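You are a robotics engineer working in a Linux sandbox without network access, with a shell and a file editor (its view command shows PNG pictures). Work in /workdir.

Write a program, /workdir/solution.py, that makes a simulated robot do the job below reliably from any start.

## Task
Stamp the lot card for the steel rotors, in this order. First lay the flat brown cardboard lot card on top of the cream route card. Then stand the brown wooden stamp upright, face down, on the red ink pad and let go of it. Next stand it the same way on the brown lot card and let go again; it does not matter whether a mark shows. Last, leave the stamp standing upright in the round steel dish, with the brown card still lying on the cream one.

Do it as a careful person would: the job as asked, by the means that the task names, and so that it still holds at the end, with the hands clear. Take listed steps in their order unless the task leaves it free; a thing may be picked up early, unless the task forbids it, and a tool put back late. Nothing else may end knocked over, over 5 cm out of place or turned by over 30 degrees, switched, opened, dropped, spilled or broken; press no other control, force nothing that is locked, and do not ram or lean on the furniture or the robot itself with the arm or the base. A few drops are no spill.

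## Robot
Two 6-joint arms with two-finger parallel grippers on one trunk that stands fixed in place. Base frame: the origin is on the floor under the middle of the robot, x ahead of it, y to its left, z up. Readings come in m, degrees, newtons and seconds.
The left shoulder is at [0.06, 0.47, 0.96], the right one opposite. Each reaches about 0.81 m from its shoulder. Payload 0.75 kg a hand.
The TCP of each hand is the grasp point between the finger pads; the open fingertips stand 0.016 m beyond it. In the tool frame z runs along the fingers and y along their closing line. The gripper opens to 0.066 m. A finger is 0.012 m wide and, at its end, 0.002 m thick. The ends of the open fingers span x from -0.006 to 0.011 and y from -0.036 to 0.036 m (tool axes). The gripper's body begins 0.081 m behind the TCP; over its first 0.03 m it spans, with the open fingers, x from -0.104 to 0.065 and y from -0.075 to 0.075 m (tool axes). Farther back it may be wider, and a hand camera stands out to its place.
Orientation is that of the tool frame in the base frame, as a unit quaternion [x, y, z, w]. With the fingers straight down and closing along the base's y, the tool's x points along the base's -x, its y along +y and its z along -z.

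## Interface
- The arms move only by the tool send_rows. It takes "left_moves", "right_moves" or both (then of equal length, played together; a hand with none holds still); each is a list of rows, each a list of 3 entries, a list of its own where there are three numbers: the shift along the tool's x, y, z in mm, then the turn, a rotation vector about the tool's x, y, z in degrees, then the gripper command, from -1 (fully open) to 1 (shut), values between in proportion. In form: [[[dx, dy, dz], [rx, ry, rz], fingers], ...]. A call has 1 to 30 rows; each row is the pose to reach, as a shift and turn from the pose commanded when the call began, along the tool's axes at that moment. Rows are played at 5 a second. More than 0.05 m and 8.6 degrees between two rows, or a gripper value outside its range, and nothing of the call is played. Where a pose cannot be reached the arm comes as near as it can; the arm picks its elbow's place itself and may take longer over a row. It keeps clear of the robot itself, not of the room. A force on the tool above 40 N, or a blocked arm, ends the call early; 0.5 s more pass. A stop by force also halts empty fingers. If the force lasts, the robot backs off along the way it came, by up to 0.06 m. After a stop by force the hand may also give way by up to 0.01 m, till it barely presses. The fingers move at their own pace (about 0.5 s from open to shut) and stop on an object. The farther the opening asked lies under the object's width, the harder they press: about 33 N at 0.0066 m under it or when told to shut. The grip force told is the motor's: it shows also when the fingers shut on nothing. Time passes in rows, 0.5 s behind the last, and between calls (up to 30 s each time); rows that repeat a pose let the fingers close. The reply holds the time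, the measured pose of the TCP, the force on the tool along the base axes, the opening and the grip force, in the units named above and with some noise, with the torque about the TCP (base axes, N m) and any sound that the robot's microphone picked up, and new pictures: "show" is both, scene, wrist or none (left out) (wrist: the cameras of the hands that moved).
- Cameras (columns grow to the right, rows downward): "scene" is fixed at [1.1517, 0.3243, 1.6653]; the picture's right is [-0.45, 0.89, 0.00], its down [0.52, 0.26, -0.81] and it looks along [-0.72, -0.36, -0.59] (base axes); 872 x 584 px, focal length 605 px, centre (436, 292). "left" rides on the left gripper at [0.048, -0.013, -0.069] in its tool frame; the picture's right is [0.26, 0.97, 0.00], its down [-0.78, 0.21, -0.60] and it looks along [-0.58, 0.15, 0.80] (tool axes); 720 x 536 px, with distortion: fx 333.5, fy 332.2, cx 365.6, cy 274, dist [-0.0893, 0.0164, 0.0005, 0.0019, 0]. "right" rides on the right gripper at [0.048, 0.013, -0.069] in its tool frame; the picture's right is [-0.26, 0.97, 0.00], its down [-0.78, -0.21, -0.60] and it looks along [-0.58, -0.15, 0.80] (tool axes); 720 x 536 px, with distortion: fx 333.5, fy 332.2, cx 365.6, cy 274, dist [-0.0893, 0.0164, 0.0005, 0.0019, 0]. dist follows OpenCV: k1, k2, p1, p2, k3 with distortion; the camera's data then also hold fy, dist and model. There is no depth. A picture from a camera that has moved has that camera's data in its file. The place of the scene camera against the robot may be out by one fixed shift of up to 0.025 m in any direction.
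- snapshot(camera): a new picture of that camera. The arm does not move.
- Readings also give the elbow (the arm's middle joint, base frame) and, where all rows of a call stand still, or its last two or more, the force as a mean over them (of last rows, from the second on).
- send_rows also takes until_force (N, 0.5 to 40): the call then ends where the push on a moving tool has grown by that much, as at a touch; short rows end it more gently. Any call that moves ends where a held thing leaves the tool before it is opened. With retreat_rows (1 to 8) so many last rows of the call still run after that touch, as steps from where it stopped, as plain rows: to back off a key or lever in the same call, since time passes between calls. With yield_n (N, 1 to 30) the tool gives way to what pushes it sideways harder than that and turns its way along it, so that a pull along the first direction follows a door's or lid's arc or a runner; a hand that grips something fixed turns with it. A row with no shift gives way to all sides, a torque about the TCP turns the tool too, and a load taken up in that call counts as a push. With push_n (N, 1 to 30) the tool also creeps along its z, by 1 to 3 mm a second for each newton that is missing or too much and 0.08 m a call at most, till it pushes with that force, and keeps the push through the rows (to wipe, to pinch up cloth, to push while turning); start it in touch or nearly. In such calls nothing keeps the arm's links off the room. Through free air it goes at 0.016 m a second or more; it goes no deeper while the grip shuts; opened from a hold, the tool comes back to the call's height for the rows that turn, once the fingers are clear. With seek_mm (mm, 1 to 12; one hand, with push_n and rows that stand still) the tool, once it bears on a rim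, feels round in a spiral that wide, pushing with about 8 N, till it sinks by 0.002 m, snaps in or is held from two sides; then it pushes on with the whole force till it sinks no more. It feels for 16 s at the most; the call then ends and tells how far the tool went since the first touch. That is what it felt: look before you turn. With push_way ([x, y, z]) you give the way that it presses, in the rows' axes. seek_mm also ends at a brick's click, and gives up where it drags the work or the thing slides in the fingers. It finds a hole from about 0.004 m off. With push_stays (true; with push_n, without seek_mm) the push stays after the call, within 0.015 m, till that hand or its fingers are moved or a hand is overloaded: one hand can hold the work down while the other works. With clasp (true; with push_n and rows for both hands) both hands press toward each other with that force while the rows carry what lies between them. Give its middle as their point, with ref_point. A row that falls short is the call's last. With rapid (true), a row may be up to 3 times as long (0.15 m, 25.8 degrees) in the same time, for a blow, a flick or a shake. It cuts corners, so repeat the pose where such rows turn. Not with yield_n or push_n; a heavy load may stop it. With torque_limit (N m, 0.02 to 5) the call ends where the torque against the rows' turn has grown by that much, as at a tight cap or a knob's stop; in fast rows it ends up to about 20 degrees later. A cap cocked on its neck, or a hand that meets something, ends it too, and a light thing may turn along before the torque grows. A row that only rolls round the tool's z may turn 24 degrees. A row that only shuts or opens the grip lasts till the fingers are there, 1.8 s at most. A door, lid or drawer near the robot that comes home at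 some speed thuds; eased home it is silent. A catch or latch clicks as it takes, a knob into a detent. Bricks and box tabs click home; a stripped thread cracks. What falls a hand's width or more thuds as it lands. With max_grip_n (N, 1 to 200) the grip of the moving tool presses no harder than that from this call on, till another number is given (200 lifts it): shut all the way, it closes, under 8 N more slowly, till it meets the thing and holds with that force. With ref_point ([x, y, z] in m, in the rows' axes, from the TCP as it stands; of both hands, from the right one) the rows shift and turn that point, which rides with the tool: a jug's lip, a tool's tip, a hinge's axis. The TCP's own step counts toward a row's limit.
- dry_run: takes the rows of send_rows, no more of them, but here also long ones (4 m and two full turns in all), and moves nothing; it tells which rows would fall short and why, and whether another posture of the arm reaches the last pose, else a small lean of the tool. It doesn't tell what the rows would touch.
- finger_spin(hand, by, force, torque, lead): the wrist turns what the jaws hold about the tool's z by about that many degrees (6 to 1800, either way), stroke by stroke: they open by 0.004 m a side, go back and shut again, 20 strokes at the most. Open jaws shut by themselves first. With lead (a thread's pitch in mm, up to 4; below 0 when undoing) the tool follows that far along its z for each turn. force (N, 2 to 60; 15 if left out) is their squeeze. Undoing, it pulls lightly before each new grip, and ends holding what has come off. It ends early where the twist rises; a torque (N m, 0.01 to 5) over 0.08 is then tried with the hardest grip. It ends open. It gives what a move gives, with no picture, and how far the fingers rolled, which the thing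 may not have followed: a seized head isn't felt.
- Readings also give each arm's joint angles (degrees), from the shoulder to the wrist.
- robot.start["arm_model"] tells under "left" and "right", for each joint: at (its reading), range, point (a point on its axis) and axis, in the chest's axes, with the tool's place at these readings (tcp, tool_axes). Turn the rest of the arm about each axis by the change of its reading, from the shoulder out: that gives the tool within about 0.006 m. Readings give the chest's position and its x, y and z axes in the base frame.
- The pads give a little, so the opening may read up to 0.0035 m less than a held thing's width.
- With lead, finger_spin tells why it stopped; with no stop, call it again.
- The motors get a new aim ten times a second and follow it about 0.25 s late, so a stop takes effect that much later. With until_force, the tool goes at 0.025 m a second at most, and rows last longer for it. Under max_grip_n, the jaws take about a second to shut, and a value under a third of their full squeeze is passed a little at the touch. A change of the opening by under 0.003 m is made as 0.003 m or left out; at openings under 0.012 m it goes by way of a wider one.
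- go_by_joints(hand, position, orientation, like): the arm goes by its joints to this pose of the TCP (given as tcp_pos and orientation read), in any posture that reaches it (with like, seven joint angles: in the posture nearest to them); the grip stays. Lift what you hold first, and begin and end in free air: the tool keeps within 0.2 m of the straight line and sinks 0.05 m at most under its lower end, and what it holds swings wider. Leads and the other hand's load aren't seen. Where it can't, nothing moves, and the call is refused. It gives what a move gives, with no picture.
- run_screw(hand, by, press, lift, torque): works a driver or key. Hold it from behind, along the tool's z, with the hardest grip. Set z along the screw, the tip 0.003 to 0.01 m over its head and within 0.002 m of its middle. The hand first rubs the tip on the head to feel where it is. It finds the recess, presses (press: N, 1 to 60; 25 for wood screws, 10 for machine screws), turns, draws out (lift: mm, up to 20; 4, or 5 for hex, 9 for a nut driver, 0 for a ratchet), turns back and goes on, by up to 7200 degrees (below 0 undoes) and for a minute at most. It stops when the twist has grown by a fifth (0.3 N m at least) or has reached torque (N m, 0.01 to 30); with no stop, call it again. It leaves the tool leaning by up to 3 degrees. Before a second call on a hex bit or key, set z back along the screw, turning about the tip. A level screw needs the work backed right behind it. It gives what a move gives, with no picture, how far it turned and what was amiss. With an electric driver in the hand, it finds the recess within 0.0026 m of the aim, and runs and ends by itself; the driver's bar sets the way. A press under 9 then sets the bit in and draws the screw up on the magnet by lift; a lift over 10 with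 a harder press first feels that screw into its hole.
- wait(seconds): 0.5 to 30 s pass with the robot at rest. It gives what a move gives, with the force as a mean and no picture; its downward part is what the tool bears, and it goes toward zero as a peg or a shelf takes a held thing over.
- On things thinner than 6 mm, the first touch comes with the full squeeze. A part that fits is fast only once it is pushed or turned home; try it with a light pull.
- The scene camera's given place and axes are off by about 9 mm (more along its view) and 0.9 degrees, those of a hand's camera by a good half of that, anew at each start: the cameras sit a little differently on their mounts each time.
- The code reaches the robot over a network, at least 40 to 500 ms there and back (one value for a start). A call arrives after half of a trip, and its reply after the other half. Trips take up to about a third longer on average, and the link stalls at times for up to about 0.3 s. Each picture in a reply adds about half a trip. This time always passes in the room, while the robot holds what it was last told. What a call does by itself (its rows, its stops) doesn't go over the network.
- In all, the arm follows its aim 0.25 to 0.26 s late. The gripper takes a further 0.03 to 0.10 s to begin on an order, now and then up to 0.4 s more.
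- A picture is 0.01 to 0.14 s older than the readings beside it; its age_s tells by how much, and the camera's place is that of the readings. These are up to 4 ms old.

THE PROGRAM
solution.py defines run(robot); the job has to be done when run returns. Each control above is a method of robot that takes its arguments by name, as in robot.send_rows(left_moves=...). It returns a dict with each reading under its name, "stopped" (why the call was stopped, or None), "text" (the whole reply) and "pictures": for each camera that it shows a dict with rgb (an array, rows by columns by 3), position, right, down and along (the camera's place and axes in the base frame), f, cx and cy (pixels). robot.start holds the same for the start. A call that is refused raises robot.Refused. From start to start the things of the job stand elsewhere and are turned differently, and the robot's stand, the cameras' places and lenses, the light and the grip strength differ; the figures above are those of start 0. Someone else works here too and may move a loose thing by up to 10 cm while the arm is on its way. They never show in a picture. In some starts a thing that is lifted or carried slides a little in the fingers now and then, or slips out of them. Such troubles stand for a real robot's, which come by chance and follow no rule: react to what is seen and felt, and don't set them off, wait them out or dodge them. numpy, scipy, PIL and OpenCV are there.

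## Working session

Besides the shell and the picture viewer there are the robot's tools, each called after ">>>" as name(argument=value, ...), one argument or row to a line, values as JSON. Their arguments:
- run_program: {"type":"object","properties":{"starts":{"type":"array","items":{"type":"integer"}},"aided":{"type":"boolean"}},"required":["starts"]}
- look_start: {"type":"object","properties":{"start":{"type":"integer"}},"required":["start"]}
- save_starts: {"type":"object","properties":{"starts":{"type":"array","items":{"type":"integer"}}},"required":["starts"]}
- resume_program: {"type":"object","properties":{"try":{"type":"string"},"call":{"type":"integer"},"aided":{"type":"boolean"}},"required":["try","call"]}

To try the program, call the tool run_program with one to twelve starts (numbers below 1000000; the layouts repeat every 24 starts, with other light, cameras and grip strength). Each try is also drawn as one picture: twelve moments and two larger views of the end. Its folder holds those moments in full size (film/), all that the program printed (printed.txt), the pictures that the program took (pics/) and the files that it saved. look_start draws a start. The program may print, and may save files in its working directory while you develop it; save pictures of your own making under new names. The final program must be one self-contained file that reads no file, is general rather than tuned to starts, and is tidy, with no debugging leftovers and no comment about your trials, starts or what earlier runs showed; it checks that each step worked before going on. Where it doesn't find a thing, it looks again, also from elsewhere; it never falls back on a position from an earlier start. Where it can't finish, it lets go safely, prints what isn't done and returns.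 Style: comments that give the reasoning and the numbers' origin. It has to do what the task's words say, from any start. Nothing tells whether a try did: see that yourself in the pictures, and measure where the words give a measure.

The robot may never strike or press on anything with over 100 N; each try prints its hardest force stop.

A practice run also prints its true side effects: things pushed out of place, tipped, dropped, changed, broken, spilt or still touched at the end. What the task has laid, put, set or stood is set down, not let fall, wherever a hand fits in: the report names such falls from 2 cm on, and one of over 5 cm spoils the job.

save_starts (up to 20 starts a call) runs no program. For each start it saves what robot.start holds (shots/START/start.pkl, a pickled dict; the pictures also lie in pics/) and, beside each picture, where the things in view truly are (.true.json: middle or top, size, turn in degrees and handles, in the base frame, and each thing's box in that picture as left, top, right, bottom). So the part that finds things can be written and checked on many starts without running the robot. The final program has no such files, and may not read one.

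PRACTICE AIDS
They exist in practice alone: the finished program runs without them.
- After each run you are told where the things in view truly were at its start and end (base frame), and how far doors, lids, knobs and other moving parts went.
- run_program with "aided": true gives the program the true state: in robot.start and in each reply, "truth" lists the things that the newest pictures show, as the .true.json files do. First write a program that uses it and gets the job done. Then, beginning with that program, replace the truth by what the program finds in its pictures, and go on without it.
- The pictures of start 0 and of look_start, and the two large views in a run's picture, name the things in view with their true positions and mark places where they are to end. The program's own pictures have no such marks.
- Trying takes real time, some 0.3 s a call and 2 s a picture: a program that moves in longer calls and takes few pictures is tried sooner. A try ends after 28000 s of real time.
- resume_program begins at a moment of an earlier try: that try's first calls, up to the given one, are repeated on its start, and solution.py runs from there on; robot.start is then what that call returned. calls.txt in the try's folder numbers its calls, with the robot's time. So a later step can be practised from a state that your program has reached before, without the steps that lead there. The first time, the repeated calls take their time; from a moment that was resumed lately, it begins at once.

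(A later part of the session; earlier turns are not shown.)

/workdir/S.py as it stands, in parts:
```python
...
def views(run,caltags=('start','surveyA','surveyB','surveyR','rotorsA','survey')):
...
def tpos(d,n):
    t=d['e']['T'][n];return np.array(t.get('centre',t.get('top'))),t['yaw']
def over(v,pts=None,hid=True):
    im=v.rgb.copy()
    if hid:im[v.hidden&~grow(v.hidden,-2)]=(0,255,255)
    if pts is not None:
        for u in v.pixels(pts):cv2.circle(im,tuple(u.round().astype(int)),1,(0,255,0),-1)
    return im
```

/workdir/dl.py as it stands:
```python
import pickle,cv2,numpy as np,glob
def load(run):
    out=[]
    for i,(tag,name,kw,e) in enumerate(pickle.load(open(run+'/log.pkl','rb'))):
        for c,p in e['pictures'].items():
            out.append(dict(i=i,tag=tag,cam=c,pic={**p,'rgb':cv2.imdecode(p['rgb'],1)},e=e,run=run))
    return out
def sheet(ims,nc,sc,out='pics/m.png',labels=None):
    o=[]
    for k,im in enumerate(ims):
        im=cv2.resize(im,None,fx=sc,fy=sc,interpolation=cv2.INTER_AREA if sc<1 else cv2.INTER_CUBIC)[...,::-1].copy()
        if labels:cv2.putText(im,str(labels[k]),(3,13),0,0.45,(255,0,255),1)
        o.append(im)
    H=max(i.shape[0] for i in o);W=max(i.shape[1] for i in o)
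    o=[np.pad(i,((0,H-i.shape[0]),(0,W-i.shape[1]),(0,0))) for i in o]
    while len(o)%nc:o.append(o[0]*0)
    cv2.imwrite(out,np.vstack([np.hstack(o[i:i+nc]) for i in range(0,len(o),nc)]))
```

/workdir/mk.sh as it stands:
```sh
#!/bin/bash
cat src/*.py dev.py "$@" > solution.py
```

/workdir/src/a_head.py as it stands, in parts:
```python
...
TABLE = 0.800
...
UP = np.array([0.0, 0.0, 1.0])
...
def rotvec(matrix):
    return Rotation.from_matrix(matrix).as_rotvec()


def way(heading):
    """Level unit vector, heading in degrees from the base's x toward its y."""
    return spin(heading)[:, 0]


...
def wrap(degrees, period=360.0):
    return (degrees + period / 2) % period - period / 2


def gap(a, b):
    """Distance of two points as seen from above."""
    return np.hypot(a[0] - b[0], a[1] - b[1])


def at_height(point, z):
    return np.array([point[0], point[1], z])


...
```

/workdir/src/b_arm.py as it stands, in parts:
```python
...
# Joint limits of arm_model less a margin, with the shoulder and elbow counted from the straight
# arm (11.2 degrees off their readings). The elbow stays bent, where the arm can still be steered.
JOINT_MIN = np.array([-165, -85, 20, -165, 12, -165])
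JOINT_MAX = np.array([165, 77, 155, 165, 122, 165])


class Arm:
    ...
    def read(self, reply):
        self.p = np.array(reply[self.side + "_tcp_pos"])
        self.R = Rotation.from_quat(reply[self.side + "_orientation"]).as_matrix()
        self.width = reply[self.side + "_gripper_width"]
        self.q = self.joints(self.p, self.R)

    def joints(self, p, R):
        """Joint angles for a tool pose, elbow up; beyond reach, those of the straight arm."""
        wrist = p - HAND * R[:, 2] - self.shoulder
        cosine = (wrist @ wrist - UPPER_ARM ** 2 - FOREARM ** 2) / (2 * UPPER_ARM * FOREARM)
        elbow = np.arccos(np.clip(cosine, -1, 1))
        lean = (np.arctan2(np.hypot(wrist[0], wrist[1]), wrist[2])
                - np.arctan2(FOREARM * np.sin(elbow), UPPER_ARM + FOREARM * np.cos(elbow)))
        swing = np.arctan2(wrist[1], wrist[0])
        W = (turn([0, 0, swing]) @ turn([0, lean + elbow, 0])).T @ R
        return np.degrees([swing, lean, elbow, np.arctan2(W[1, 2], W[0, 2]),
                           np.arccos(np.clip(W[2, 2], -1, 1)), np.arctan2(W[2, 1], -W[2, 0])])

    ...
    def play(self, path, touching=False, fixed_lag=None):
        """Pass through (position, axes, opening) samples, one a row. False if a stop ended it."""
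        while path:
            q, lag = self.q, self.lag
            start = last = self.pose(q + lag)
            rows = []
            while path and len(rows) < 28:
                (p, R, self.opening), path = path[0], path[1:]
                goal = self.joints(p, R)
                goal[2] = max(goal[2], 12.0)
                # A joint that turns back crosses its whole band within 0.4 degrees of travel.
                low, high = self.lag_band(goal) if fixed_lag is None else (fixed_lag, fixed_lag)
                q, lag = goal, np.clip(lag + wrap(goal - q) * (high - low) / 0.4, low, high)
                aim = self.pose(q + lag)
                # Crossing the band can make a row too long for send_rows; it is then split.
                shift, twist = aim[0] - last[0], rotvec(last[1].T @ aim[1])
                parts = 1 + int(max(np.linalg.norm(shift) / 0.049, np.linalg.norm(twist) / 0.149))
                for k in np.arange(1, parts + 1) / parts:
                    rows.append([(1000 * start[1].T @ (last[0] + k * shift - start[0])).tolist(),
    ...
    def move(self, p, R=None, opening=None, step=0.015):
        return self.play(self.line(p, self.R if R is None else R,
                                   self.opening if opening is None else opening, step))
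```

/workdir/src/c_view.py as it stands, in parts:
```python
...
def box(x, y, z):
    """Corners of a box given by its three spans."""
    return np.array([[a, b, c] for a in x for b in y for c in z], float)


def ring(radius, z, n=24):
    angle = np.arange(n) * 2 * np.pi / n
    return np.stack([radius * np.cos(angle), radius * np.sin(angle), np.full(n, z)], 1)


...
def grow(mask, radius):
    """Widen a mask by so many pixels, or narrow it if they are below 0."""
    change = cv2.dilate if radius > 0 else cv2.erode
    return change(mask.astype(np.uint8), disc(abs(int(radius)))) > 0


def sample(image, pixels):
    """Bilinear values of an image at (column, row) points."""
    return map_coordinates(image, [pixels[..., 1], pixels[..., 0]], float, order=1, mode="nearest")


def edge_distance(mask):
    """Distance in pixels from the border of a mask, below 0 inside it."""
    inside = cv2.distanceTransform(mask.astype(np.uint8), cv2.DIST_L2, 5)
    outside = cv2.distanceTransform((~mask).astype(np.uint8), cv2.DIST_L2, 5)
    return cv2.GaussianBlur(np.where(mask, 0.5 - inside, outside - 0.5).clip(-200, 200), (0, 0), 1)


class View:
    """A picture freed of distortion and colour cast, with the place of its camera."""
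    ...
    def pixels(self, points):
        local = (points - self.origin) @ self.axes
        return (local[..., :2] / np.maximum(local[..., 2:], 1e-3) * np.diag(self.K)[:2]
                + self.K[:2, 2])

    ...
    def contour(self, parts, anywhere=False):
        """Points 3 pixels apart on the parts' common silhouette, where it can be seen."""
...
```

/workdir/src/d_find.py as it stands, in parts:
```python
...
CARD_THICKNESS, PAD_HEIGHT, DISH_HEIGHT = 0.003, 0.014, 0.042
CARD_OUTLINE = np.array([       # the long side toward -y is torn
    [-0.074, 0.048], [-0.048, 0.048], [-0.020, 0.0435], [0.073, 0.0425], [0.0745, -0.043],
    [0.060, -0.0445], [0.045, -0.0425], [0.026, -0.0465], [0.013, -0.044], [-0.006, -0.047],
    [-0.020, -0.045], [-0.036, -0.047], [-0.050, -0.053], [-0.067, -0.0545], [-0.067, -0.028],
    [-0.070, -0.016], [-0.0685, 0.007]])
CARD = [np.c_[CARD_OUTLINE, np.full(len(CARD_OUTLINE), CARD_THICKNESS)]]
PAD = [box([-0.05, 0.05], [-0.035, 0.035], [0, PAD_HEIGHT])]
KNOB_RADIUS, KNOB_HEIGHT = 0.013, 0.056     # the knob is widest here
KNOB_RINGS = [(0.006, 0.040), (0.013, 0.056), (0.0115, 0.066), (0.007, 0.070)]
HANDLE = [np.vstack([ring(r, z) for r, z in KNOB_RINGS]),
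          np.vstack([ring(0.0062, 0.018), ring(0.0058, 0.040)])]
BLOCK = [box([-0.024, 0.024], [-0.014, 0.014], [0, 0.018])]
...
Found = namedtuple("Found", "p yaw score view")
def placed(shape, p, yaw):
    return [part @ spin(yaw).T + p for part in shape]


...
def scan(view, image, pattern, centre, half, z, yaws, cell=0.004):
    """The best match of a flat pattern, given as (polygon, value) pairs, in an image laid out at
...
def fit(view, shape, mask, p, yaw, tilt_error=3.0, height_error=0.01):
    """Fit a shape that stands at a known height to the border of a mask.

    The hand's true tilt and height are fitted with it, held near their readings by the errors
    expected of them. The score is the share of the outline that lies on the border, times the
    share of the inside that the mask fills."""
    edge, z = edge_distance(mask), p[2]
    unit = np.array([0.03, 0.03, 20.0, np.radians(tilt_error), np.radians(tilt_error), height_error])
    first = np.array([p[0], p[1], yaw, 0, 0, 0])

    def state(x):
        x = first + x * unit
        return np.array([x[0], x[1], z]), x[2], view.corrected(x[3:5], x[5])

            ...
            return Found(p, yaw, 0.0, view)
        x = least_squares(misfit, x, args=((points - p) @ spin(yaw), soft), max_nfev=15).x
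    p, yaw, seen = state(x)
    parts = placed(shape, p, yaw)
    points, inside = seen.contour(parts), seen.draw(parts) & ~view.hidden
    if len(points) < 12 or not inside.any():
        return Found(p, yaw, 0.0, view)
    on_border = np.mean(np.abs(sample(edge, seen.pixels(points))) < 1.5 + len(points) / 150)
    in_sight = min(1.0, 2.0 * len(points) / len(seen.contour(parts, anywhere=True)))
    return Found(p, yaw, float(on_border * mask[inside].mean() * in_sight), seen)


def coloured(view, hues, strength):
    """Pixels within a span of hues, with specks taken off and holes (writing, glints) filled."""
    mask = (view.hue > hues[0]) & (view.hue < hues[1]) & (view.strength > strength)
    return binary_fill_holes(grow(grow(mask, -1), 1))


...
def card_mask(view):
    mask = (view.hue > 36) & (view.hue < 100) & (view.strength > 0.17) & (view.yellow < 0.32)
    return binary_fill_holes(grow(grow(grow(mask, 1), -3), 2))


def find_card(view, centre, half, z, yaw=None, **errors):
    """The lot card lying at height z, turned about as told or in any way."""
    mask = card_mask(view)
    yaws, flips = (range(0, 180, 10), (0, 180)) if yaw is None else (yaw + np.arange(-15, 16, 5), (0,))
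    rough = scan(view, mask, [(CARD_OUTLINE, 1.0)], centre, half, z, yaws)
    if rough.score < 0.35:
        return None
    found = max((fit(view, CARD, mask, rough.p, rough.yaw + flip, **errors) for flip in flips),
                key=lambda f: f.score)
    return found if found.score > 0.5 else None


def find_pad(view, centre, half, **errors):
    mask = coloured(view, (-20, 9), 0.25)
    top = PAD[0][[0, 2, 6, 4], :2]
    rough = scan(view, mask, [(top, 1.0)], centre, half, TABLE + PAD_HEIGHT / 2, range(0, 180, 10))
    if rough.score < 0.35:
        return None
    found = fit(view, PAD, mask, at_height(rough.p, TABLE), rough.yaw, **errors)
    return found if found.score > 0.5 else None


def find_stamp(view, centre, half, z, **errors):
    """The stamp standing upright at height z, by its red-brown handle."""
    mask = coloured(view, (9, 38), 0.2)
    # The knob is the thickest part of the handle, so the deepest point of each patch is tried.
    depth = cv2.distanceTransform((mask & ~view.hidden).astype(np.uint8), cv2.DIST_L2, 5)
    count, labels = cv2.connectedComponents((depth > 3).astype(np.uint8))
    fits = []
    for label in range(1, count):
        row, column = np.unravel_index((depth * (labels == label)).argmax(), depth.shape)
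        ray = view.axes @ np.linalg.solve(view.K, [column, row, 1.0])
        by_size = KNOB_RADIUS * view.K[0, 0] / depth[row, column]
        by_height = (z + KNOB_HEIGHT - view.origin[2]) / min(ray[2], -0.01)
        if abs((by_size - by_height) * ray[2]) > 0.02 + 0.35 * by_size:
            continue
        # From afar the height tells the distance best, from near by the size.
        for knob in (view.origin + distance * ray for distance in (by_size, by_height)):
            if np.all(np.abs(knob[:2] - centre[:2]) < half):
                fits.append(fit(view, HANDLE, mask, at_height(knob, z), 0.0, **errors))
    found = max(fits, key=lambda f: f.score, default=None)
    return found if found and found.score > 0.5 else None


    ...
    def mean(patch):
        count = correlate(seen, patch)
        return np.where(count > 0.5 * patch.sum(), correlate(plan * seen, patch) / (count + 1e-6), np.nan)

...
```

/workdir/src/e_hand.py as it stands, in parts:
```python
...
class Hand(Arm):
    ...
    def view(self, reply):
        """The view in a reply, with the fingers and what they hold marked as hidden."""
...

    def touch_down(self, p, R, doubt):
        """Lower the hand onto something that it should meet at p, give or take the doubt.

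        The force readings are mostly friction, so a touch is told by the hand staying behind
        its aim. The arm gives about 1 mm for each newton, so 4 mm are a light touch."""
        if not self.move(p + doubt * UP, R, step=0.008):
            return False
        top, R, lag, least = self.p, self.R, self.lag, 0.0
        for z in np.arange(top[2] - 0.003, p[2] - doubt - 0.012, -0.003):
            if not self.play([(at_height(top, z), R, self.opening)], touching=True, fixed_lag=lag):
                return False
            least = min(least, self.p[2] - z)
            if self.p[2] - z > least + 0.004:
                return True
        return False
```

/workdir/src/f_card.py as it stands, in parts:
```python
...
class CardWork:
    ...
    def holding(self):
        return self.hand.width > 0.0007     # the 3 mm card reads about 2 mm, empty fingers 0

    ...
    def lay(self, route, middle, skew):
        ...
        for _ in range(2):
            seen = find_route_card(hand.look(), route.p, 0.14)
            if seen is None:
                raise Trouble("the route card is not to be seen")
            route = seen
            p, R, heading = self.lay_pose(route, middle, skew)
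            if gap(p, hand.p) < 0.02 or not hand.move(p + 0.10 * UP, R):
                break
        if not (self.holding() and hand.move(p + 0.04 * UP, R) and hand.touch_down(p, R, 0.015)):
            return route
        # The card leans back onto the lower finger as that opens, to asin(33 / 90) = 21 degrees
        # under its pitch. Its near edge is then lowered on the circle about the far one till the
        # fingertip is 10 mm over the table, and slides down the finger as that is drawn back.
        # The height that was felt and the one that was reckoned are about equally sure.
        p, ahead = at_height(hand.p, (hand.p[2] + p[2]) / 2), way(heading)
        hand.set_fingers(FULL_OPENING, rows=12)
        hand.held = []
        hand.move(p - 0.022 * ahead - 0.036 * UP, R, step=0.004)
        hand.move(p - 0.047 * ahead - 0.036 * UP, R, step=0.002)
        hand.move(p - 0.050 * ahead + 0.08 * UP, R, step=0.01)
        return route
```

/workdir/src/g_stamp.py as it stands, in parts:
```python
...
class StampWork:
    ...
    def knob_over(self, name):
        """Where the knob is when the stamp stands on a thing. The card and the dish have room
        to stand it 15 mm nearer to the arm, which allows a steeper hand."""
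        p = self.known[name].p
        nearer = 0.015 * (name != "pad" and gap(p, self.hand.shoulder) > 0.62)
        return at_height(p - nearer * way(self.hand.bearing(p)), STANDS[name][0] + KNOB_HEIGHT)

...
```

View /workdir/pics/m.png

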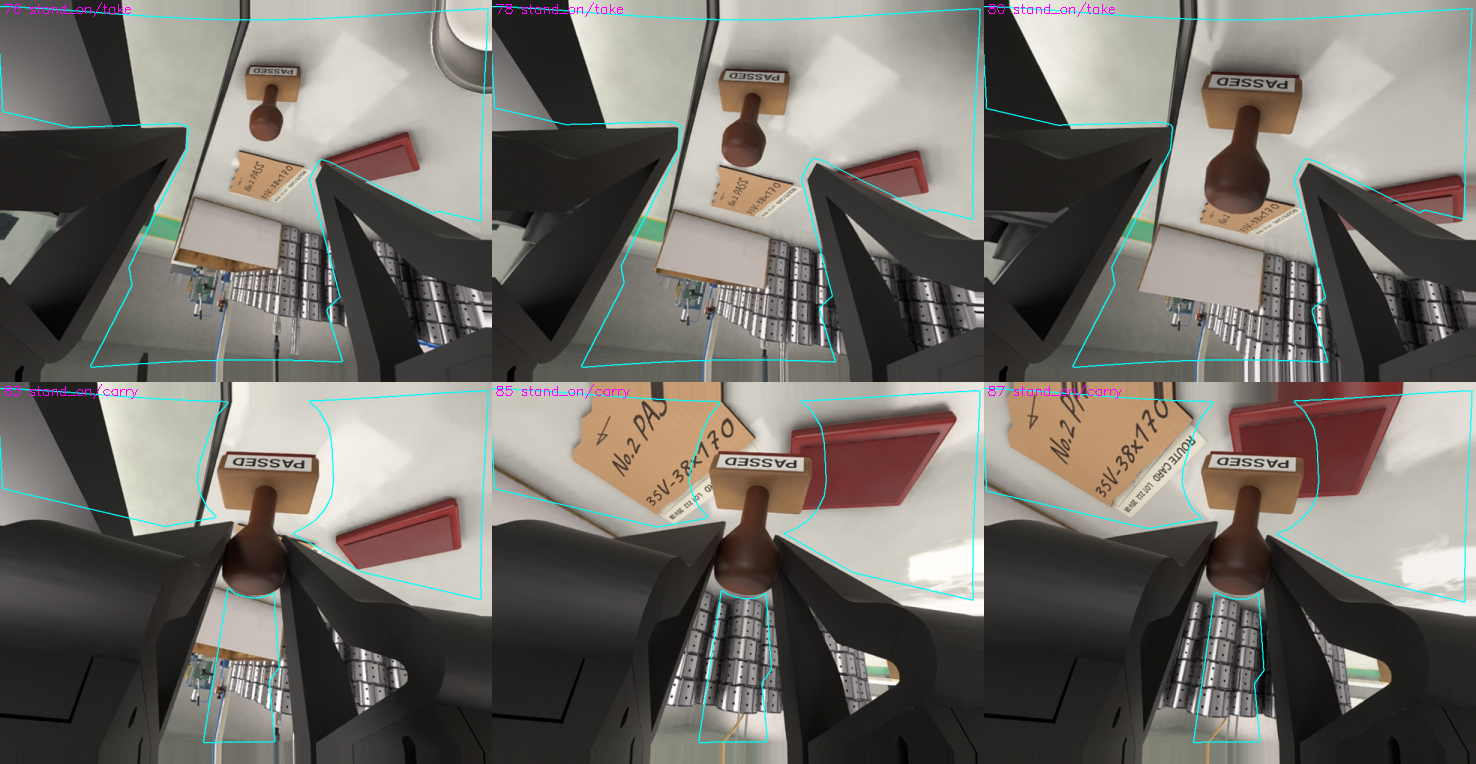

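```bash
cd /workdir && python - <<'E'
s=open('src/b_arm.py').read()
s=s.replace('''# arm (11.2 degrees off their readings). The elbow stays bent, where the arm can still be steered.
JOINT_MIN = np.array([-165, -85, 20, -165, 12, -165])
''','''# arm (11.2 degrees off their readings). The elbow stays bent: from about 25 degrees down, the
# joints' friction alone reads as the 40 N that stop a move.
JOINT_MIN = np.array([-165, -85, 33, -165, 12, -165])
''')
s=s.replace('''JOINT_MAX = np.array([165, 77, 155, 165, 122, 165])
''','''JOINT_MAX = np.array([165, 77, 155, 165, 122, 165])
LEAST_ELBOW = 28.0
''')
s=s.replace('''    def joints(self, p, R):
        """Joint angles for a tool pose, elbow up; beyond reach, those of the straight arm."""''','''    def joints(self, p, R, least_elbow=0.0):
        """Joint angles for a tool pose, elbow up; a pose out of reach is drawn toward the shoulder."""''')
s=s.replace("elbow = np.arccos(np.clip(cosine, -1, 1))","elbow = np.arccos(np.clip(cosine, -1, np.cos(np.radians(least_elbow))))")
s=s.replace('''                goal = self.joints(p, R)
                goal[2] = max(goal[2], 12.0)
''','''                goal = self.joints(p, R, LEAST_ELBOW)
''')
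open('src/b_arm.py','w').write(s)

s=open('src/e_hand.py').read()
i=s.index('    def touch_down')
s=s[:i]+'''    def touch_down(self, p, R, doubt):
        """Lower the hand onto something that it should meet at p, give or take the doubt.
        Gives the height at which the touch began, or None.

        The force readings are mostly friction, so a touch is told by the hand staying behind
        its aim. In free air that wavers by 1 mm; 3.5 mm mean a push of about 5 N."""
        if not self.move(p + doubt * UP, R, step=0.008):
            return None
        top, R, lag = self.p, self.R, self.lag
        least, free = 0.0, top[2]
        for z in np.arange(top[2] - 0.003, p[2] - doubt - 0.015, -0.003):
            if not self.play([(at_height(top, z), R, self.opening)], touching=True, fixed_lag=lag):
                return None
            least = min(least, self.p[2] - z)
            if self.p[2] - z < least + 0.001:
                free = self.p[2]
            elif self.p[2] - z > least + 0.0035:
                return max(min(free, self.p[2] + 0.008), self.p[2])
        return None


'''
open('src/e_hand.py','w').write(s)

s=open('src/f_card.py').read()
s=s.replace('''        if not (self.holding() and hand.move(p + 0.04 * UP, R) and hand.touch_down(p, R, 0.015)):
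            return route
''','''        touch = self.holding() and hand.move(p + 0.04 * UP, R) and hand.touch_down(p, R, 0.015)
        if not touch:
            return route
''').replace("(hand.p[2] + p[2]) / 2","(touch + p[2]) / 2")
open('src/f_card.py','w').write(s)

s=open('src/d_find.py').read()
i=s.index('def find_card(');j=s.index('def find_stamp(')
s=s[:i]+'''def find_slab(view, shape, outline, mask, centre, half, z, yaw, flips, errors):
    """A flat thing lying at height z, turned about as told or in any way. A part of a rectangle
    also matches it crosswise, so the best match of that kind is fitted too."""
    def rough(yaws):
        return scan(view, mask, [(outline, 1.0)], centre, half, z + shape[0][:, 2].mean(), yaws)

    first = rough(range(0, 180, 10) if yaw is None else yaw + np.arange(-15, 16, 5))
    if first.score < 0.35:
        return None
    starts = [first] if yaw is not None else [first, rough(first.yaw + np.arange(50, 131, 10))]
    found = max((fit(view, shape, mask, at_height(start.p, z), start.yaw + flip, **errors)
                 for start in starts for flip in flips), key=lambda f: f.score)
    return found if found.score > 0.5 else None


def find_card(view, centre, half, z, yaw=None, **errors):
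    flips = (0, 180) if yaw is None else (0,)
    return find_slab(view, CARD, CARD_OUTLINE, card_mask(view), centre, half, z, yaw, flips, errors)


def find_pad(view, centre, half, **errors):
    mask = coloured(view, (-20, 9), 0.25)
    return find_slab(view, PAD, PAD_OUTLINE, mask, centre, half, TABLE, None, (0,), errors)


'''+s[j:]
s=s.replace("PAD = [box([-0.05, 0.05], [-0.035, 0.035], [0, PAD_HEIGHT])]\n","PAD = [box([-0.05, 0.05], [-0.035, 0.035], [0, PAD_HEIGHT])]\nPAD_OUTLINE = PAD[0][[0, 2, 6, 4], :2]\n")
open('src/d_find.py','w').write(s)
s=open('src/g_stamp.py').read()
s=s.replace("PAD[0][[0, 2, 6, 4], :2]","PAD_OUTLINE")
s=s.replace('''        """Where the knob is when the stamp stands on a thing. The card and the dish have room
        to stand it 15 mm nearer to the arm, which allows a steeper hand."""
        p = self.known[name].p
        nearer = 0.015 * (name != "pad" and gap(p, self.hand.shoulder) > 0.62)
''','''        """Where the knob is when the stamp stands on a thing. A little nearer to the arm, a far
        card is reached with a steeper hand, and the camera's stalk stays outside the dish."""
        p = self.known[name].p
        nearer = {"pad": 0, "card": np.clip(gap(p, self.hand.shoulder) - 0.66, 0, 0.025), "dish": 0.01}[name]
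''')
open('src/g_stamp.py','w').write(s)
E
cat > v7.py <<'E'
from S import *
import time
for d in views('runs/017_start0'):
    if d['i'] in(68,70,72,76,78,83,85,87,89):
        P,yaw=tpos(d,'ink pad');t=time.time();f=find_pad(d['v'],P,0.14)
        print(d['i'],None if f is None else(round(f.score,2),(f.p-P).round(3),round(wrap(f.yaw-yaw,180)),np.degrees(rotvec(f.view.lean)).round(1),round(f.view.rise,3)),round(time.time()-t,2))
E
python v7.py
```

```text
68 (0.95, array([ 0.158, -0.051, -0.007]), -87, array([ -4.1, -10.6,   0. ]), np.float64(0.01)) 0.17
70 (0.98, array([ 0.017, -0.022, -0.007]), 1, array([-0.4, -0.4,  0. ]), np.float64(-0.003)) 0.17
72 (0.99, array([ 0.008, -0.018, -0.007]), 1, array([-0.3, -0.5,  0. ]), np.float64(-0.0)) 0.16
76 (0.98, array([ 0.017, -0.011, -0.007]), 2, array([0.6, 0.8, 0. ]), np.float64(-0.001)) 0.16
78 (0.97, array([ 0.016, -0.009, -0.007]), 1, array([0.7, 0.8, 0. ]), np.float64(-0.002)) 0.16
83 (0.99, array([ 0.01 , -0.009, -0.007]), 2, array([ 0.1, -0.6,  0. ]), np.float64(-0.011)) 0.16
85 (0.97, array([ 0.001, -0.013, -0.007]), 1, array([1.9, 1.9, 0. ]), np.float64(0.003)) 0.18
87 (0.77, array([-0.   ,  0.002, -0.007]), -88, array([-0.2, -0.4,  0. ]), np.float64(0.002)) 0.17
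89 (0.96, array([ 0.002, -0.015, -0.007]), 1, array([1.3, 1.2, 0. ]), np.float64(0.001)) 0.17
```

```bash
cd /workdir && python - <<'E'
s=open('src/d_find.py').read()
s=s.replace('''    in_sight = min(1.0, 2.0 * len(points) / len(seen.contour(parts, anywhere=True)))
    return Found(p, yaw, float(on_border * mask[inside].mean() * in_sight), seen)
''','''    in_sight = min(1.0, 1.4 * len(points) / len(seen.contour(parts, anywhere=True)))
    likely = np.exp(-0.5 * max(np.abs(x).max() - 2.5, 0) ** 2)
    return Found(p, yaw, float(on_border * mask[inside].mean() * in_sight * likely), seen)
''')
s=s.replace('''share of the inside that the mask fills."""''','''share of the inside that the mask fills; it drops where much is hidden or far from expected."""''')
open('src/d_find.py','w').write(s)
E
cat > v8.py <<'E'
from S import *
ims=[];keep=[]
for r in ['runs/017_start0']+sorted(glob.glob('runs/013*')):
  for d in views(r):
    if d['tag'].endswith('take') or d['tag'][:5]=='stamp':
        P,yaw=tpos(d,'ink pad');f=find_pad(d['v'],P,0.1)
        if not f or f.score<0.9:continue
        S_,sy=tpos(d,'inspection stamp');v=copy.copy(f.view);v.tcp=v.tcp+v.rise*UP
        m=coloured(v,(9,38),0.2);g=find_stamp(v,S_,0.05,TABLE,tilt_error=0.01,height_error=1e-4)
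        g2=find_stamp(v,S_,0.05,TABLE)
        if g is None or g2 is None:continue
        print(r[5:],d['i'],'%.2f %.2f'%(g.score,g2.score),((g.p-S_-(f.p-P))[:2]*1000).round(),((g2.p-S_-(f.p-P))[:2]*1000).round(),np.degrees(rotvec(g2.view.lean)).round(1),round(g2.view.rise*1000))
        im=over(g.view,g.view.contour(placed(HANDLE,g.p,0)),False);im[m&~grow(m,-1)]=(255,0,255)
        u=v.pixels(g.p+0.035*UP).astype(int);ims.append(im[max(u[1]-100,0):u[1]+100,u[0]-75:u[0]+75]);keep.append((v,m,g.p))
sheet(ims[:10],5,2)
pickle.dump([(v.__dict__,m,p) for v,m,p in keep],open('/tmp/keep.pkl','wb'))
E
python v8.py
```

```text
017_start0 76 0.73 0.88 [-13.  -3.] [-20.  10.] [4.1 2.6 0. ] -3
013_start0 6 0.73 0.91 [-11.   3.] [-20.  15.] [3.3 3.  0. ] -5
013_start1 6 0.65 0.96 [-2. 10.] [-13.  21.] [4.1 3.8 0. ] -7
013_start1 8 0.64 0.96 [-3. 11.] [-9. 18.] [3.9 3.4 0. ] -6
013_start19 6 0.66 0.96 [ -4. -12.] [-18.   2.] [2.9 3.6 0. ] -7
013_start19 8 0.76 0.97 [ -5. -10.] [-12.  -5.] [3.4 5.6 0. ] -1
013_start39 6 0.66 0.91 [-26. -21.] [-38.  -9.] [3.7 3.8 0. ] -11
013_start39 8 0.53 0.86 [-32. -26.] [-39. -19.] [3.  3.6 0. ] -7
013_start9 6 0.56 0.96 [-4.  3.] [-16.   9.] [2.  4.8 0. ] -7
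```

View /workdir/pics/m.png

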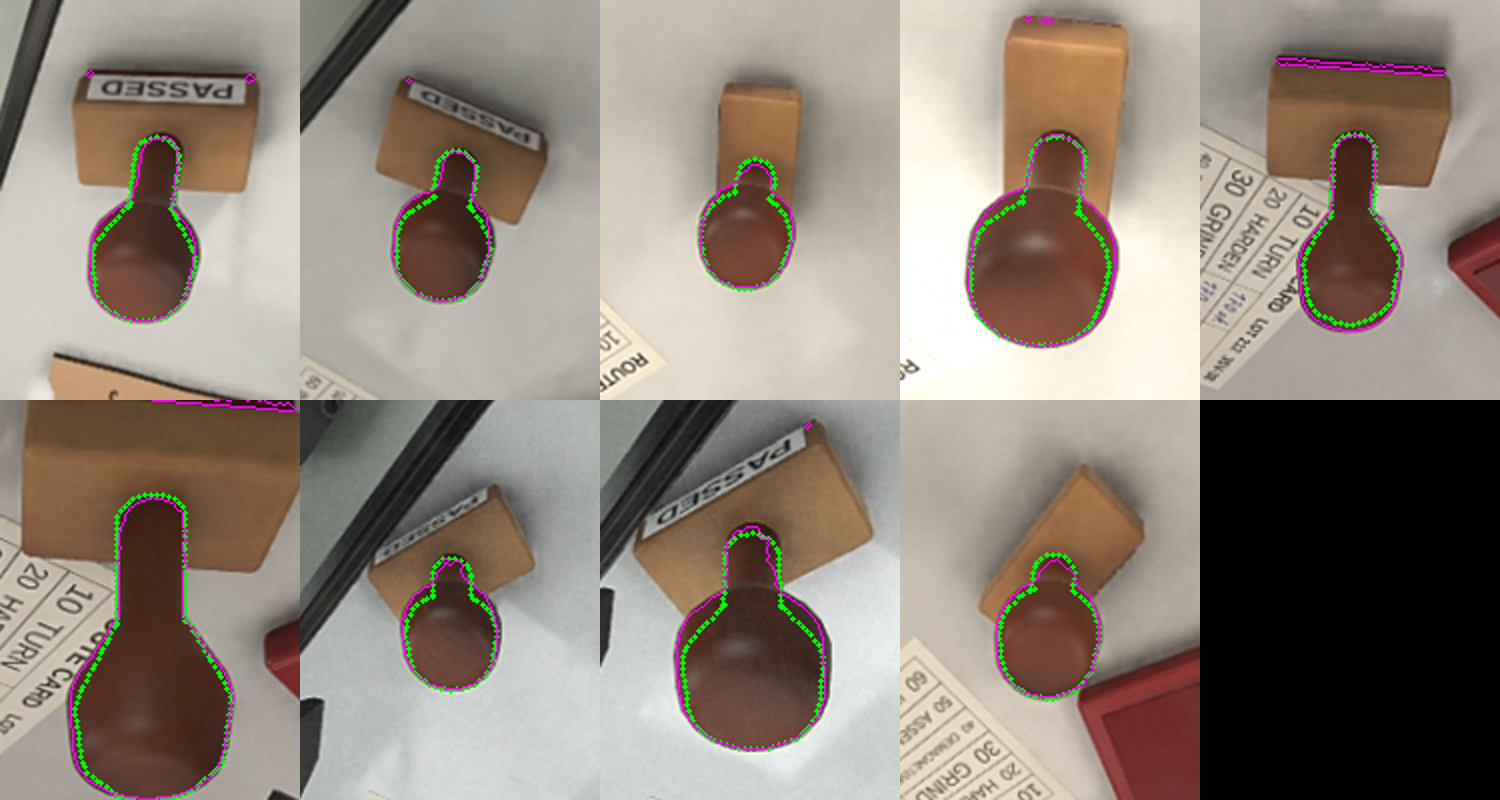

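```bash
cd /workdir && cat > v9.py <<'E'
from S import *
K=[]
for dct,m,p in pickle.load(open('/tmp/keep.pkl','rb')):
    v=View.__new__(View);v.__dict__=dct;K.append([v,edge_distance(m),p])
zs=[0.040,0.047,0.054,0.060,0.066,0.070]
def shape(a):return [np.vstack([ring(r,z) for r,z in zip(a[:6],zs)]),np.vstack([ring(a[6],a[7]),ring(a[0],0.040)])]
a0=np.array([0.006,0.010,0.0135,0.0135,0.0115,0.007,0.006,0.019]);x=np.r_[a0,np.zeros(2*len(K))]
for it in range(5):
    # contour as weights on model vertices: linearise by radial scaling
    def pts(x):
        return [v.contour(placed(shape(x[:8]),p+np.r_[x[8+2*i:10+2*i],0],0))-p-np.r_[x[8+2*i:10+2*i],0] for i,(v,e,p) in enumerate(K)]
    P=pts(x);x0=x.copy()
    def res(x):
        o=[]
        for i,((v,e,p),q) in enumerate(zip(K,P)):
            z=q[:,2];zz=[x0[7]]+zs;dr=np.interp(z,zz,np.r_[x[6]-x0[6],x[:6]-x0[:6]]);dz=np.interp(z,[x0[7],0.04],[x[7]-x0[7],0])
            r=np.hypot(q[:,0],q[:,1]);w=q*np.c_[1+dr/r,1+dr/r,r*0+1]+np.c_[0*r,0*r,dz]
            o.append(sample(e,v.pixels(w+p+np.r_[x[8+2*i:10+2*i],0])))
        return np.r_[np.concatenate(o),(x[:8]-a0)/0.001]
    b=least_squares(res,x,x_scale=0.001,loss='cauchy');x=b.x;print((x[:8]*1000).round(1),np.median(np.abs(b.fun)).round(2))
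print((x[8:]*1000).round(1))
E
python v9.py
```

```text
[ 6.4 10.4 13.7 13.4 12.5  7.2  5.2 17.4] 0.6
[ 6.4 10.6 13.8 13.3 12.5  6.6  5.2 17.4] 0.52
[ 6.5 10.7 13.8 13.3 12.4  6.3  5.2 17. ] 0.53
[ 6.5 10.8 13.8 13.3 12.4  6.   5.2 17. ] 0.52
[ 6.5 10.8 13.8 13.3 12.4  6.1  5.2 16.9] 0.51
[-0.3  0.3 -0.7  0.7 -0.6  0.7 -0.6  1.   0.7 -1.2  0.5 -0.9 -1.   0.6 -1.3  0.8 -0.6  0.1]
```

```bash
cd /workdir && python - <<'E'
s=open('src/d_find.py').read()
s=s.replace("KNOB_RADIUS, KNOB_HEIGHT = 0.013, 0.056 ","KNOB_RADIUS, KNOB_HEIGHT = 0.0137, 0.056 ")
s=s.replace("KNOB_RINGS = [(0.006, 0.040), (0.013, 0.056), (0.0115, 0.066), (0.007, 0.070)]","KNOB_RINGS = [(0.0065, 0.040), (0.0108, 0.047), (0.0138, 0.054), (0.0124, 0.066), (0.0062, 0.070)]")
s=s.replace("ring(0.0062, 0.018), ring(0.0058, 0.040)","ring(0.0054, 0.0175), ring(0.0064, 0.040)")
open('src/d_find.py','w').write(s)
E
python v8.py; ./mk.sh e9.py
```

```text
017_start0 76 0.91 0.96 [-14.  -3.] [-15.  -7.] [-1.3  1.3  0. ] 1
013_start0 6 0.95 0.96 [-11.   4.] [-14.   3.] [-0.2  1.4  0. ] 1
013_start1 6 0.83 0.94 [-3. 10.] [-5. 13.] [1.8 1.6 0. ] 3
013_start1 8 0.98 0.98 [-4. 12.] [-4. 13.] [0.9 0.  0. ] -1
013_start19 6 0.88 0.96 [ -3. -13.] [ -5. -12.] [-1.6 -0.6  0. ] -6
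013_start19 8 0.93 0.97 [ -5. -11.] [ -4. -12.] [-1.7 -0.2  0. ] 0
013_start23 6 0.97 0.96 [-12.  -6.] [-14.  -4.] [-0.4 -0.2  0. ] -6
013_start39 6 0.88 0.94 [-27. -21.] [-30. -17.] [1.7 1.7 0. ] -1
013_start39 8 0.96 0.94 [-33. -25.] [-34. -24.] [0.9 0.3 0. ] -1
013_start5 6 0.82 0.90 [-4. -0.] [-8.  7.] [3.2 1.3 0. ] -1
013_start5 8 0.67 0.97 [-3. -2.] [-7.  3.] [1.8 1.4 0. ] -5
013_start9 6 0.81 0.97 [-5.  3.] [-8.  2.] [0.  2.2 0. ] 3
```

>>> run_program(
  starts=[0,14],
  aided=true,
)

```text
start 0: the program ran to its end; ended at 279 s after 155 calls; force stops 0; side effects: none; picture: runs/018_start0/film.png
truly, at the start (base frame, m): lot card middle [0.709, -0.404, 1.02], turned -90.0 degrees; route card middle [0.4, -0.135, 0.8], turned -84.0 degrees; inspection stamp middle [0.324, 0.05, 0.835], turned -155.0 degrees; ink pad middle [0.489, 0.005, 0.807], turned -115.0 degrees; dish top [0.42, 0.2, 0.814], turned -1.0 degrees; shipping box middle [0.4, 0.38, 0.855], turned -90.0 degrees; scored bush middle [0.325, -0.532, 0.814], turned -90.0 degrees; bronze bush middle [0.353, -0.552, 0.814], turned -90.0 degrees; large rotor middle [0.582, -0.672, 0.997], turned -85.0 degrees; bronze bush middle [0.42, -0.602, 0.814], turned -90.0 degrees; right parts cupboard door middle [0.329, 0.818, 0.92], turned to 0.0 degrees (shut 0.0, open 105.0); large rotor middle [0.586, -0.589, 0.997], turned -72.0 degrees; large rotor middle [0.582, -0.672, 0.953], turned -81.0 degrees; open carton middle [0.41, -0.472, 0.861], turned -90.0 degrees
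truly, at the end (base frame, m): lot card middle [0.396, -0.126, 0.802], turned -51.0 degrees; route card middle [0.403, -0.135, 0.8], turned -84.0 degrees; inspection stamp middle [0.433, 0.204, 0.849], turned -76.0 degrees; ink pad middle [0.49, 0.004, 0.807], turned -115.0 degrees; dish top [0.42, 0.2, 0.814], turned -1.0 degrees; steel parts dish middle [0.42, 0.2, 0.821], turned -1.0 degrees; shipping box middle [0.4, 0.38, 0.855], turned -90.0 degrees; large rotor middle [0.579, -0.506, 0.997], turned -82.0 degrees; large rotor middle [0.587, -0.424, 0.997], turned -60.0 degrees; large rotor middle [0.572, -0.342, 0.997], turned -57.0 degrees; open carton middle [0.41, -0.472, 0.861], turned -90.0 degrees; large rotor middle [0.58, -0.506, 0.953], turned -72.0 degrees; bronze bush middle [0.359, -0.452, 0.814], turned -90.0 degrees; large rotor middle [0.586, -0.589, 0.997], turned -72.0 degrees; large rotor middle [0.587, -0.423, 0.953], turned -88.0 degrees; scored bush middle [0.325, -0.532, 0.814], turned -90.0 degrees
truly, parts that move: right parts cupboard door turns from 0 (shut) to 105 (open) degrees: 0 at the start, 0 to 0 on the way, 0 at the end
 3 true [0.324 0.05  0.835] -155.0 0
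 plan [(-69, 55, 25), (-48, 55, 39)]
 #73 stand_on/take inspe 0.96 err(3 -17) dyaw -29 lean(-1.1 1.5) rise -4 true [0.324 0.05  0.835] -155.0 0
 #75 stand_on/take inspe 0.97 err(-0 -13) dyaw -28 lean(-1.8 1.3) rise -5 true [0.324 0.05  0.835] -155.0 0
 #77 stand_on/take inspe 0.97 err(-2 -9) dyaw -34 lean(-2.5 0.8) rise -5 true [0.324 0.05  0.835] -155.0 0
 #79 fingers 0.0 0.022
 #83 stand_on/carry ink p 0.97 err(1 -12) dyaw 0 lean(2.2 1.6) rise 2 true [0.489 0.005 0.807] -115.0 0
 #91 touch 0.8751 off [2. 1. 4.] z 0.8737
 #92 fingers 0.066 0.066
 #96 stand_on/locate inspe 0.95 err(4 -15) dyaw -47 lean(0.9 1.6) rise 2 true [0.501 0.003 0.849] -133.0 0
 #98 stand_on/locate lot c 0.98 err(-10 -15) dyaw -34 lean(3.1 1.3) rise -4 true [ 0.394 -0.126  0.802] -50.0 0
 #100 stand_on/locate inspe 0.96 err(3 -15) dyaw -48 lean(1.0 1.6) rise 1 true [0.501 0.003 0.849] -133.0 0
 plan [(-47, 50, 40), (-62, 50, 29)]
 #102 stand_on/take inspe 0.97 err(2 -16) dyaw -50 lean(-0.1 0.2) rise -8 true [0.501 0.003 0.849] -133.0 0
 #104 stand_on/take inspe 0.97 err(-1 -13) dyaw -50 lean(-0.2 -0.0) rise -8 true [0.501 0.003 0.849] -133.0 0
 #106 stand_on/take inspe 0.95 err(-4 -11) dyaw -44 lean(-0.6 -0.9) rise -7 true [0.501 0.003 0.849] -133.0 0
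 #108 fingers 0.0 0.022
 #112 stand_on/carry lot c 0.87 err(-1 -10) dyaw -33 lean(2.5 2.3) rise -3 true [ 0.394 -0.126  0.802] -50.0 0
 #120 touch 0.8628 off [ 0. -1.  3.] z 0.8616
 #121 fingers 0.066 0.066
 #125 stand_on/locate inspe 0.94 err(-4 -18) dyaw -30 lean(1.8 1.8) rise -1 true [ 0.385 -0.109  0.838] -148.0 0
 #127 stand_on/locate dish 0.75 err(14 -12) dyaw 1 lean(0.0 0.0) rise 0 true [0.42  0.2   0.814] -1.0 None
 #129 stand_on/locate inspe 0.95 err(-1 -18) dyaw -25 lean(1.8 0.9) rise -1 true [ 0.385 -0.109  0.838] -148.0 0
 plan [(-61, 50, 29), (8, 50, 36)]
 #131 stand_on/take inspe 0.96 err(-3 -17) dyaw -32 lean(0.3 0.9) rise -9 true [ 0.385 -0.109  0.838] -148.0 0
 #133 stand_on/take inspe 0.96 err(-5 -15) dyaw -30 lean(0.4 0.7) rise -8 true [ 0.385 -0.109  0.838] -148.0 0
 #135 stand_on/take inspe 0.97 err(-7 -12) dyaw -33 lean(-0.2 -0.3) rise -8 true [ 0.385 -0.109  0.838] -148.0 0
 #137 fingers 0.0 0.022
 #141 stand_on/carry dish 0.32 err(-4 -26) dyaw 1 lean(0.0 0.0) rise 0 true [0.42  0.2   0.814] -1.0 None
 #150 touch 0.8681 off [ 2. -0. -0.] z 0.8660
 #151 fingers 0.066 0.066
 #155 stand_on/locate inspe 0.82 err(1 -7) dyaw 72 lean(1.3 3.8) rise -1 true [0.433 0.204 0.849] -76.0 0

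start 14: the program ran to its end; ended at 247 s after 161 calls; force stops 0; side effects: none; picture: runs/018_start14/film.png
truly, at the start (base frame, m): lot card middle [0.709, -0.454, 1.02], turned -90.0 degrees; route card middle [0.4, -0.185, 0.8], turned -84.0 degrees; inspection stamp middle [0.407, -0.046, 0.835], turned 64.0 degrees; ink pad middle [0.52, 0.06, 0.807], turned -55.0 degrees; dish top [0.357, 0.151, 0.814], turned -2.0 degrees; shipping box middle [0.4, 0.33, 0.855], turned -90.0 degrees; scored bush middle [0.326, -0.582, 0.814], turned -90.0 degrees; bronze bush middle [0.353, -0.602, 0.814], turned -90.0 degrees; large rotor middle [0.582, -0.722, 0.997], turned -85.0 degrees; bronze bush middle [0.42, -0.652, 0.814], turned -90.0 degrees; large rotor middle [0.587, -0.639, 0.997], turned -72.0 degrees; open carton middle [0.411, -0.522, 0.861], turned -90.0 degrees; large rotor middle [0.582, -0.722, 0.953], turned -81.0 degrees; bronze bush middle [0.359, -0.502, 0.814], turned -90.0 degrees; large rotor middle [0.579, -0.556, 0.997], turned -82.0 degrees; right parts cupboard door middle [0.329, 0.768, 0.92], turned to 0.0 degrees (shut 0.0, open 105.0)
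truly, at the end (base frame, m): lot card middle [0.414, -0.193, 0.802], turned -45.0 degrees; route card middle [0.402, -0.185, 0.8], turned -84.0 degrees; inspection stamp middle [0.332, 0.159, 0.849], turned 123.0 degrees; ink pad middle [0.52, 0.06, 0.807], turned -55.0 degrees; dish top [0.357, 0.151, 0.814], turned -2.0 degrees; steel parts dish middle [0.357, 0.151, 0.821], turned -2.0 degrees; shipping box middle [0.4, 0.33, 0.855], turned -90.0 degrees; large rotor middle [0.581, -0.384, 0.997], turned -64.0 degrees; large rotor middle [0.587, -0.474, 0.997], turned -60.0 degrees; large rotor middle [0.579, -0.556, 0.997], turned -82.0 degrees; large rotor middle [0.572, -0.391, 0.953], turned -86.0 degrees; open carton middle [0.411, -0.522, 0.861], turned -90.0 degrees; large rotor middle [0.587, -0.473, 0.953], turned -88.0 degrees; bronze bush middle [0.359, -0.502, 0.814], turned -90.0 degrees; bronze bush middle [0.368, -0.402, 0.814], turned -90.0 degrees; large rotor middle [0.58, -0.556, 0.953], turned -72.0 degrees
truly, parts that move: right parts cupboard door turns from 0 (shut) to 105 (open) degrees: 0 at the start, 0 to 0 on the way, 0 at the end
d_on/take inspe 0.97 err(9 5) dyaw -66 lean(-1.3 -3.6) rise 3 true [ 0.407 -0.046  0.835] 64.0 0
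 #77 stand_on/take inspe 0.97 err(8 5) dyaw -62 lean(-2.0 -4.1) rise 2 true [ 0.407 -0.046  0.835] 64.0 0
 #78 fingers 0.0 0.0221
 #82 stand_on/carry ink p 0.99 err(9 21) dyaw 2 lean(3.9 -5.0) rise -0 true [0.52  0.06  0.807] -55.0 0
 #92 touch 0.8662 off [ 1. -2. -4.] z 0.8659
 #93 fingers 0.066 0.0659
 #97 stand_on/locate inspe 0.94 err(3 10) dyaw -76 lean(0.2 -0.4) rise 6 true [0.519 0.065 0.849] 77.0 0
 #99 stand_on/locate lot c 0.96 err(16 15) dyaw -30 lean(-0.3 -2.4) rise 3 true [ 0.414 -0.193  0.802] -45.0 0
 #101 stand_on/locate inspe 0.96 err(3 9) dyaw -74 lean(0.2 -0.5) rise 5 true [0.519 0.065 0.849] 77.0 0
 plan [(-21, 35, 24), (-50, 35, 26)]
 #103 stand_on/take inspe 0.94 err(28 17) dyaw -78 lean(0.7 -1.9) rise -3 true [0.519 0.065 0.849] 77.0 0
 #105 stand_on/take inspe 0.96 err(22 12) dyaw -76 lean(0.4 -2.9) rise -4 true [0.519 0.065 0.849] 77.0 0
 #107 stand_on/take inspe 0.86 err(18 12) dyaw 72 lean(0.3 -2.9) rise -3 true [0.519 0.065 0.849] 77.0 0
 #109 fingers 0.0 0.0224
 #113 stand_on/carry lot c 0.71 err(-25 40) dyaw 53 lean(0.1 -1.0) rise 1 true [ 0.414 -0.193  0.802] -45.0 0
 #115 stand_on/carry lot c 0.88 err(21 22) dyaw -29 lean(-0.2 -2.0) rise 4 true [ 0.414 -0.193  0.802] -45.0 0
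 #117 stand_on/carry lot c 0.69 err(-28 39) dyaw 54 lean(-0.2 -0.7) rise 0 true [ 0.414 -0.193  0.802] -45.0 0
 #128 touch 0.8556 off [ 2.  0. -4.] z 0.8548
 #129 fingers 0.066 0.0656
 #133 stand_on/locate inspe 0.96 err(13 11) dyaw -48 lean(-0.9 -1.0) rise 6 true [ 0.358 -0.142  0.838] 48.0 0
 #135 stand_on/locate dish 0.72 err(-5 13) dyaw 2 lean(0.0 0.0) rise 0 true [0.357 0.151 0.814] -2.0 None
 #137 stand_on/locate inspe 0.95 err(11 12) dyaw -49 lean(-0.8 -0.5) rise 6 true [ 0.358 -0.142  0.838] 48.0 0
 plan [(-63, 50, 29), (14, 50, 28)]
 #139 stand_on/take inspe 0.95 err(14 7) dyaw -49 lean(0.0 -3.1) rise 5 true [ 0.358 -0.142  0.838] 48.0 0
 #141 stand_on/take inspe 0.96 err(13 4) dyaw -48 lean(-1.8 -3.6) rise 3 true [ 0.358 -0.142  0.838] 48.0 0
 #143 stand_on/take inspe 0.94 err(11 5) dyaw -52 lean(-3.2 -4.7) rise 2 true [ 0.358 -0.142  0.838] 48.0 0
 #144 fingers 0.0 0.0221
 #148 stand_on/carry dish 0.36 err(-1 17) dyaw 2 lean(0.0 0.0) rise 0 true [0.357 0.151 0.814] -2.0 None
 #156 touch 0.87 off [-1. -1.  2.] z 0.8682
 #157 fingers 0.066 0.0659
 #161 stand_on/locate inspe 0.94 err(4 9) dyaw 57 lean(0.5 -1.0) rise 3 true [0.332 0.159 0.849] 123.0 0
```

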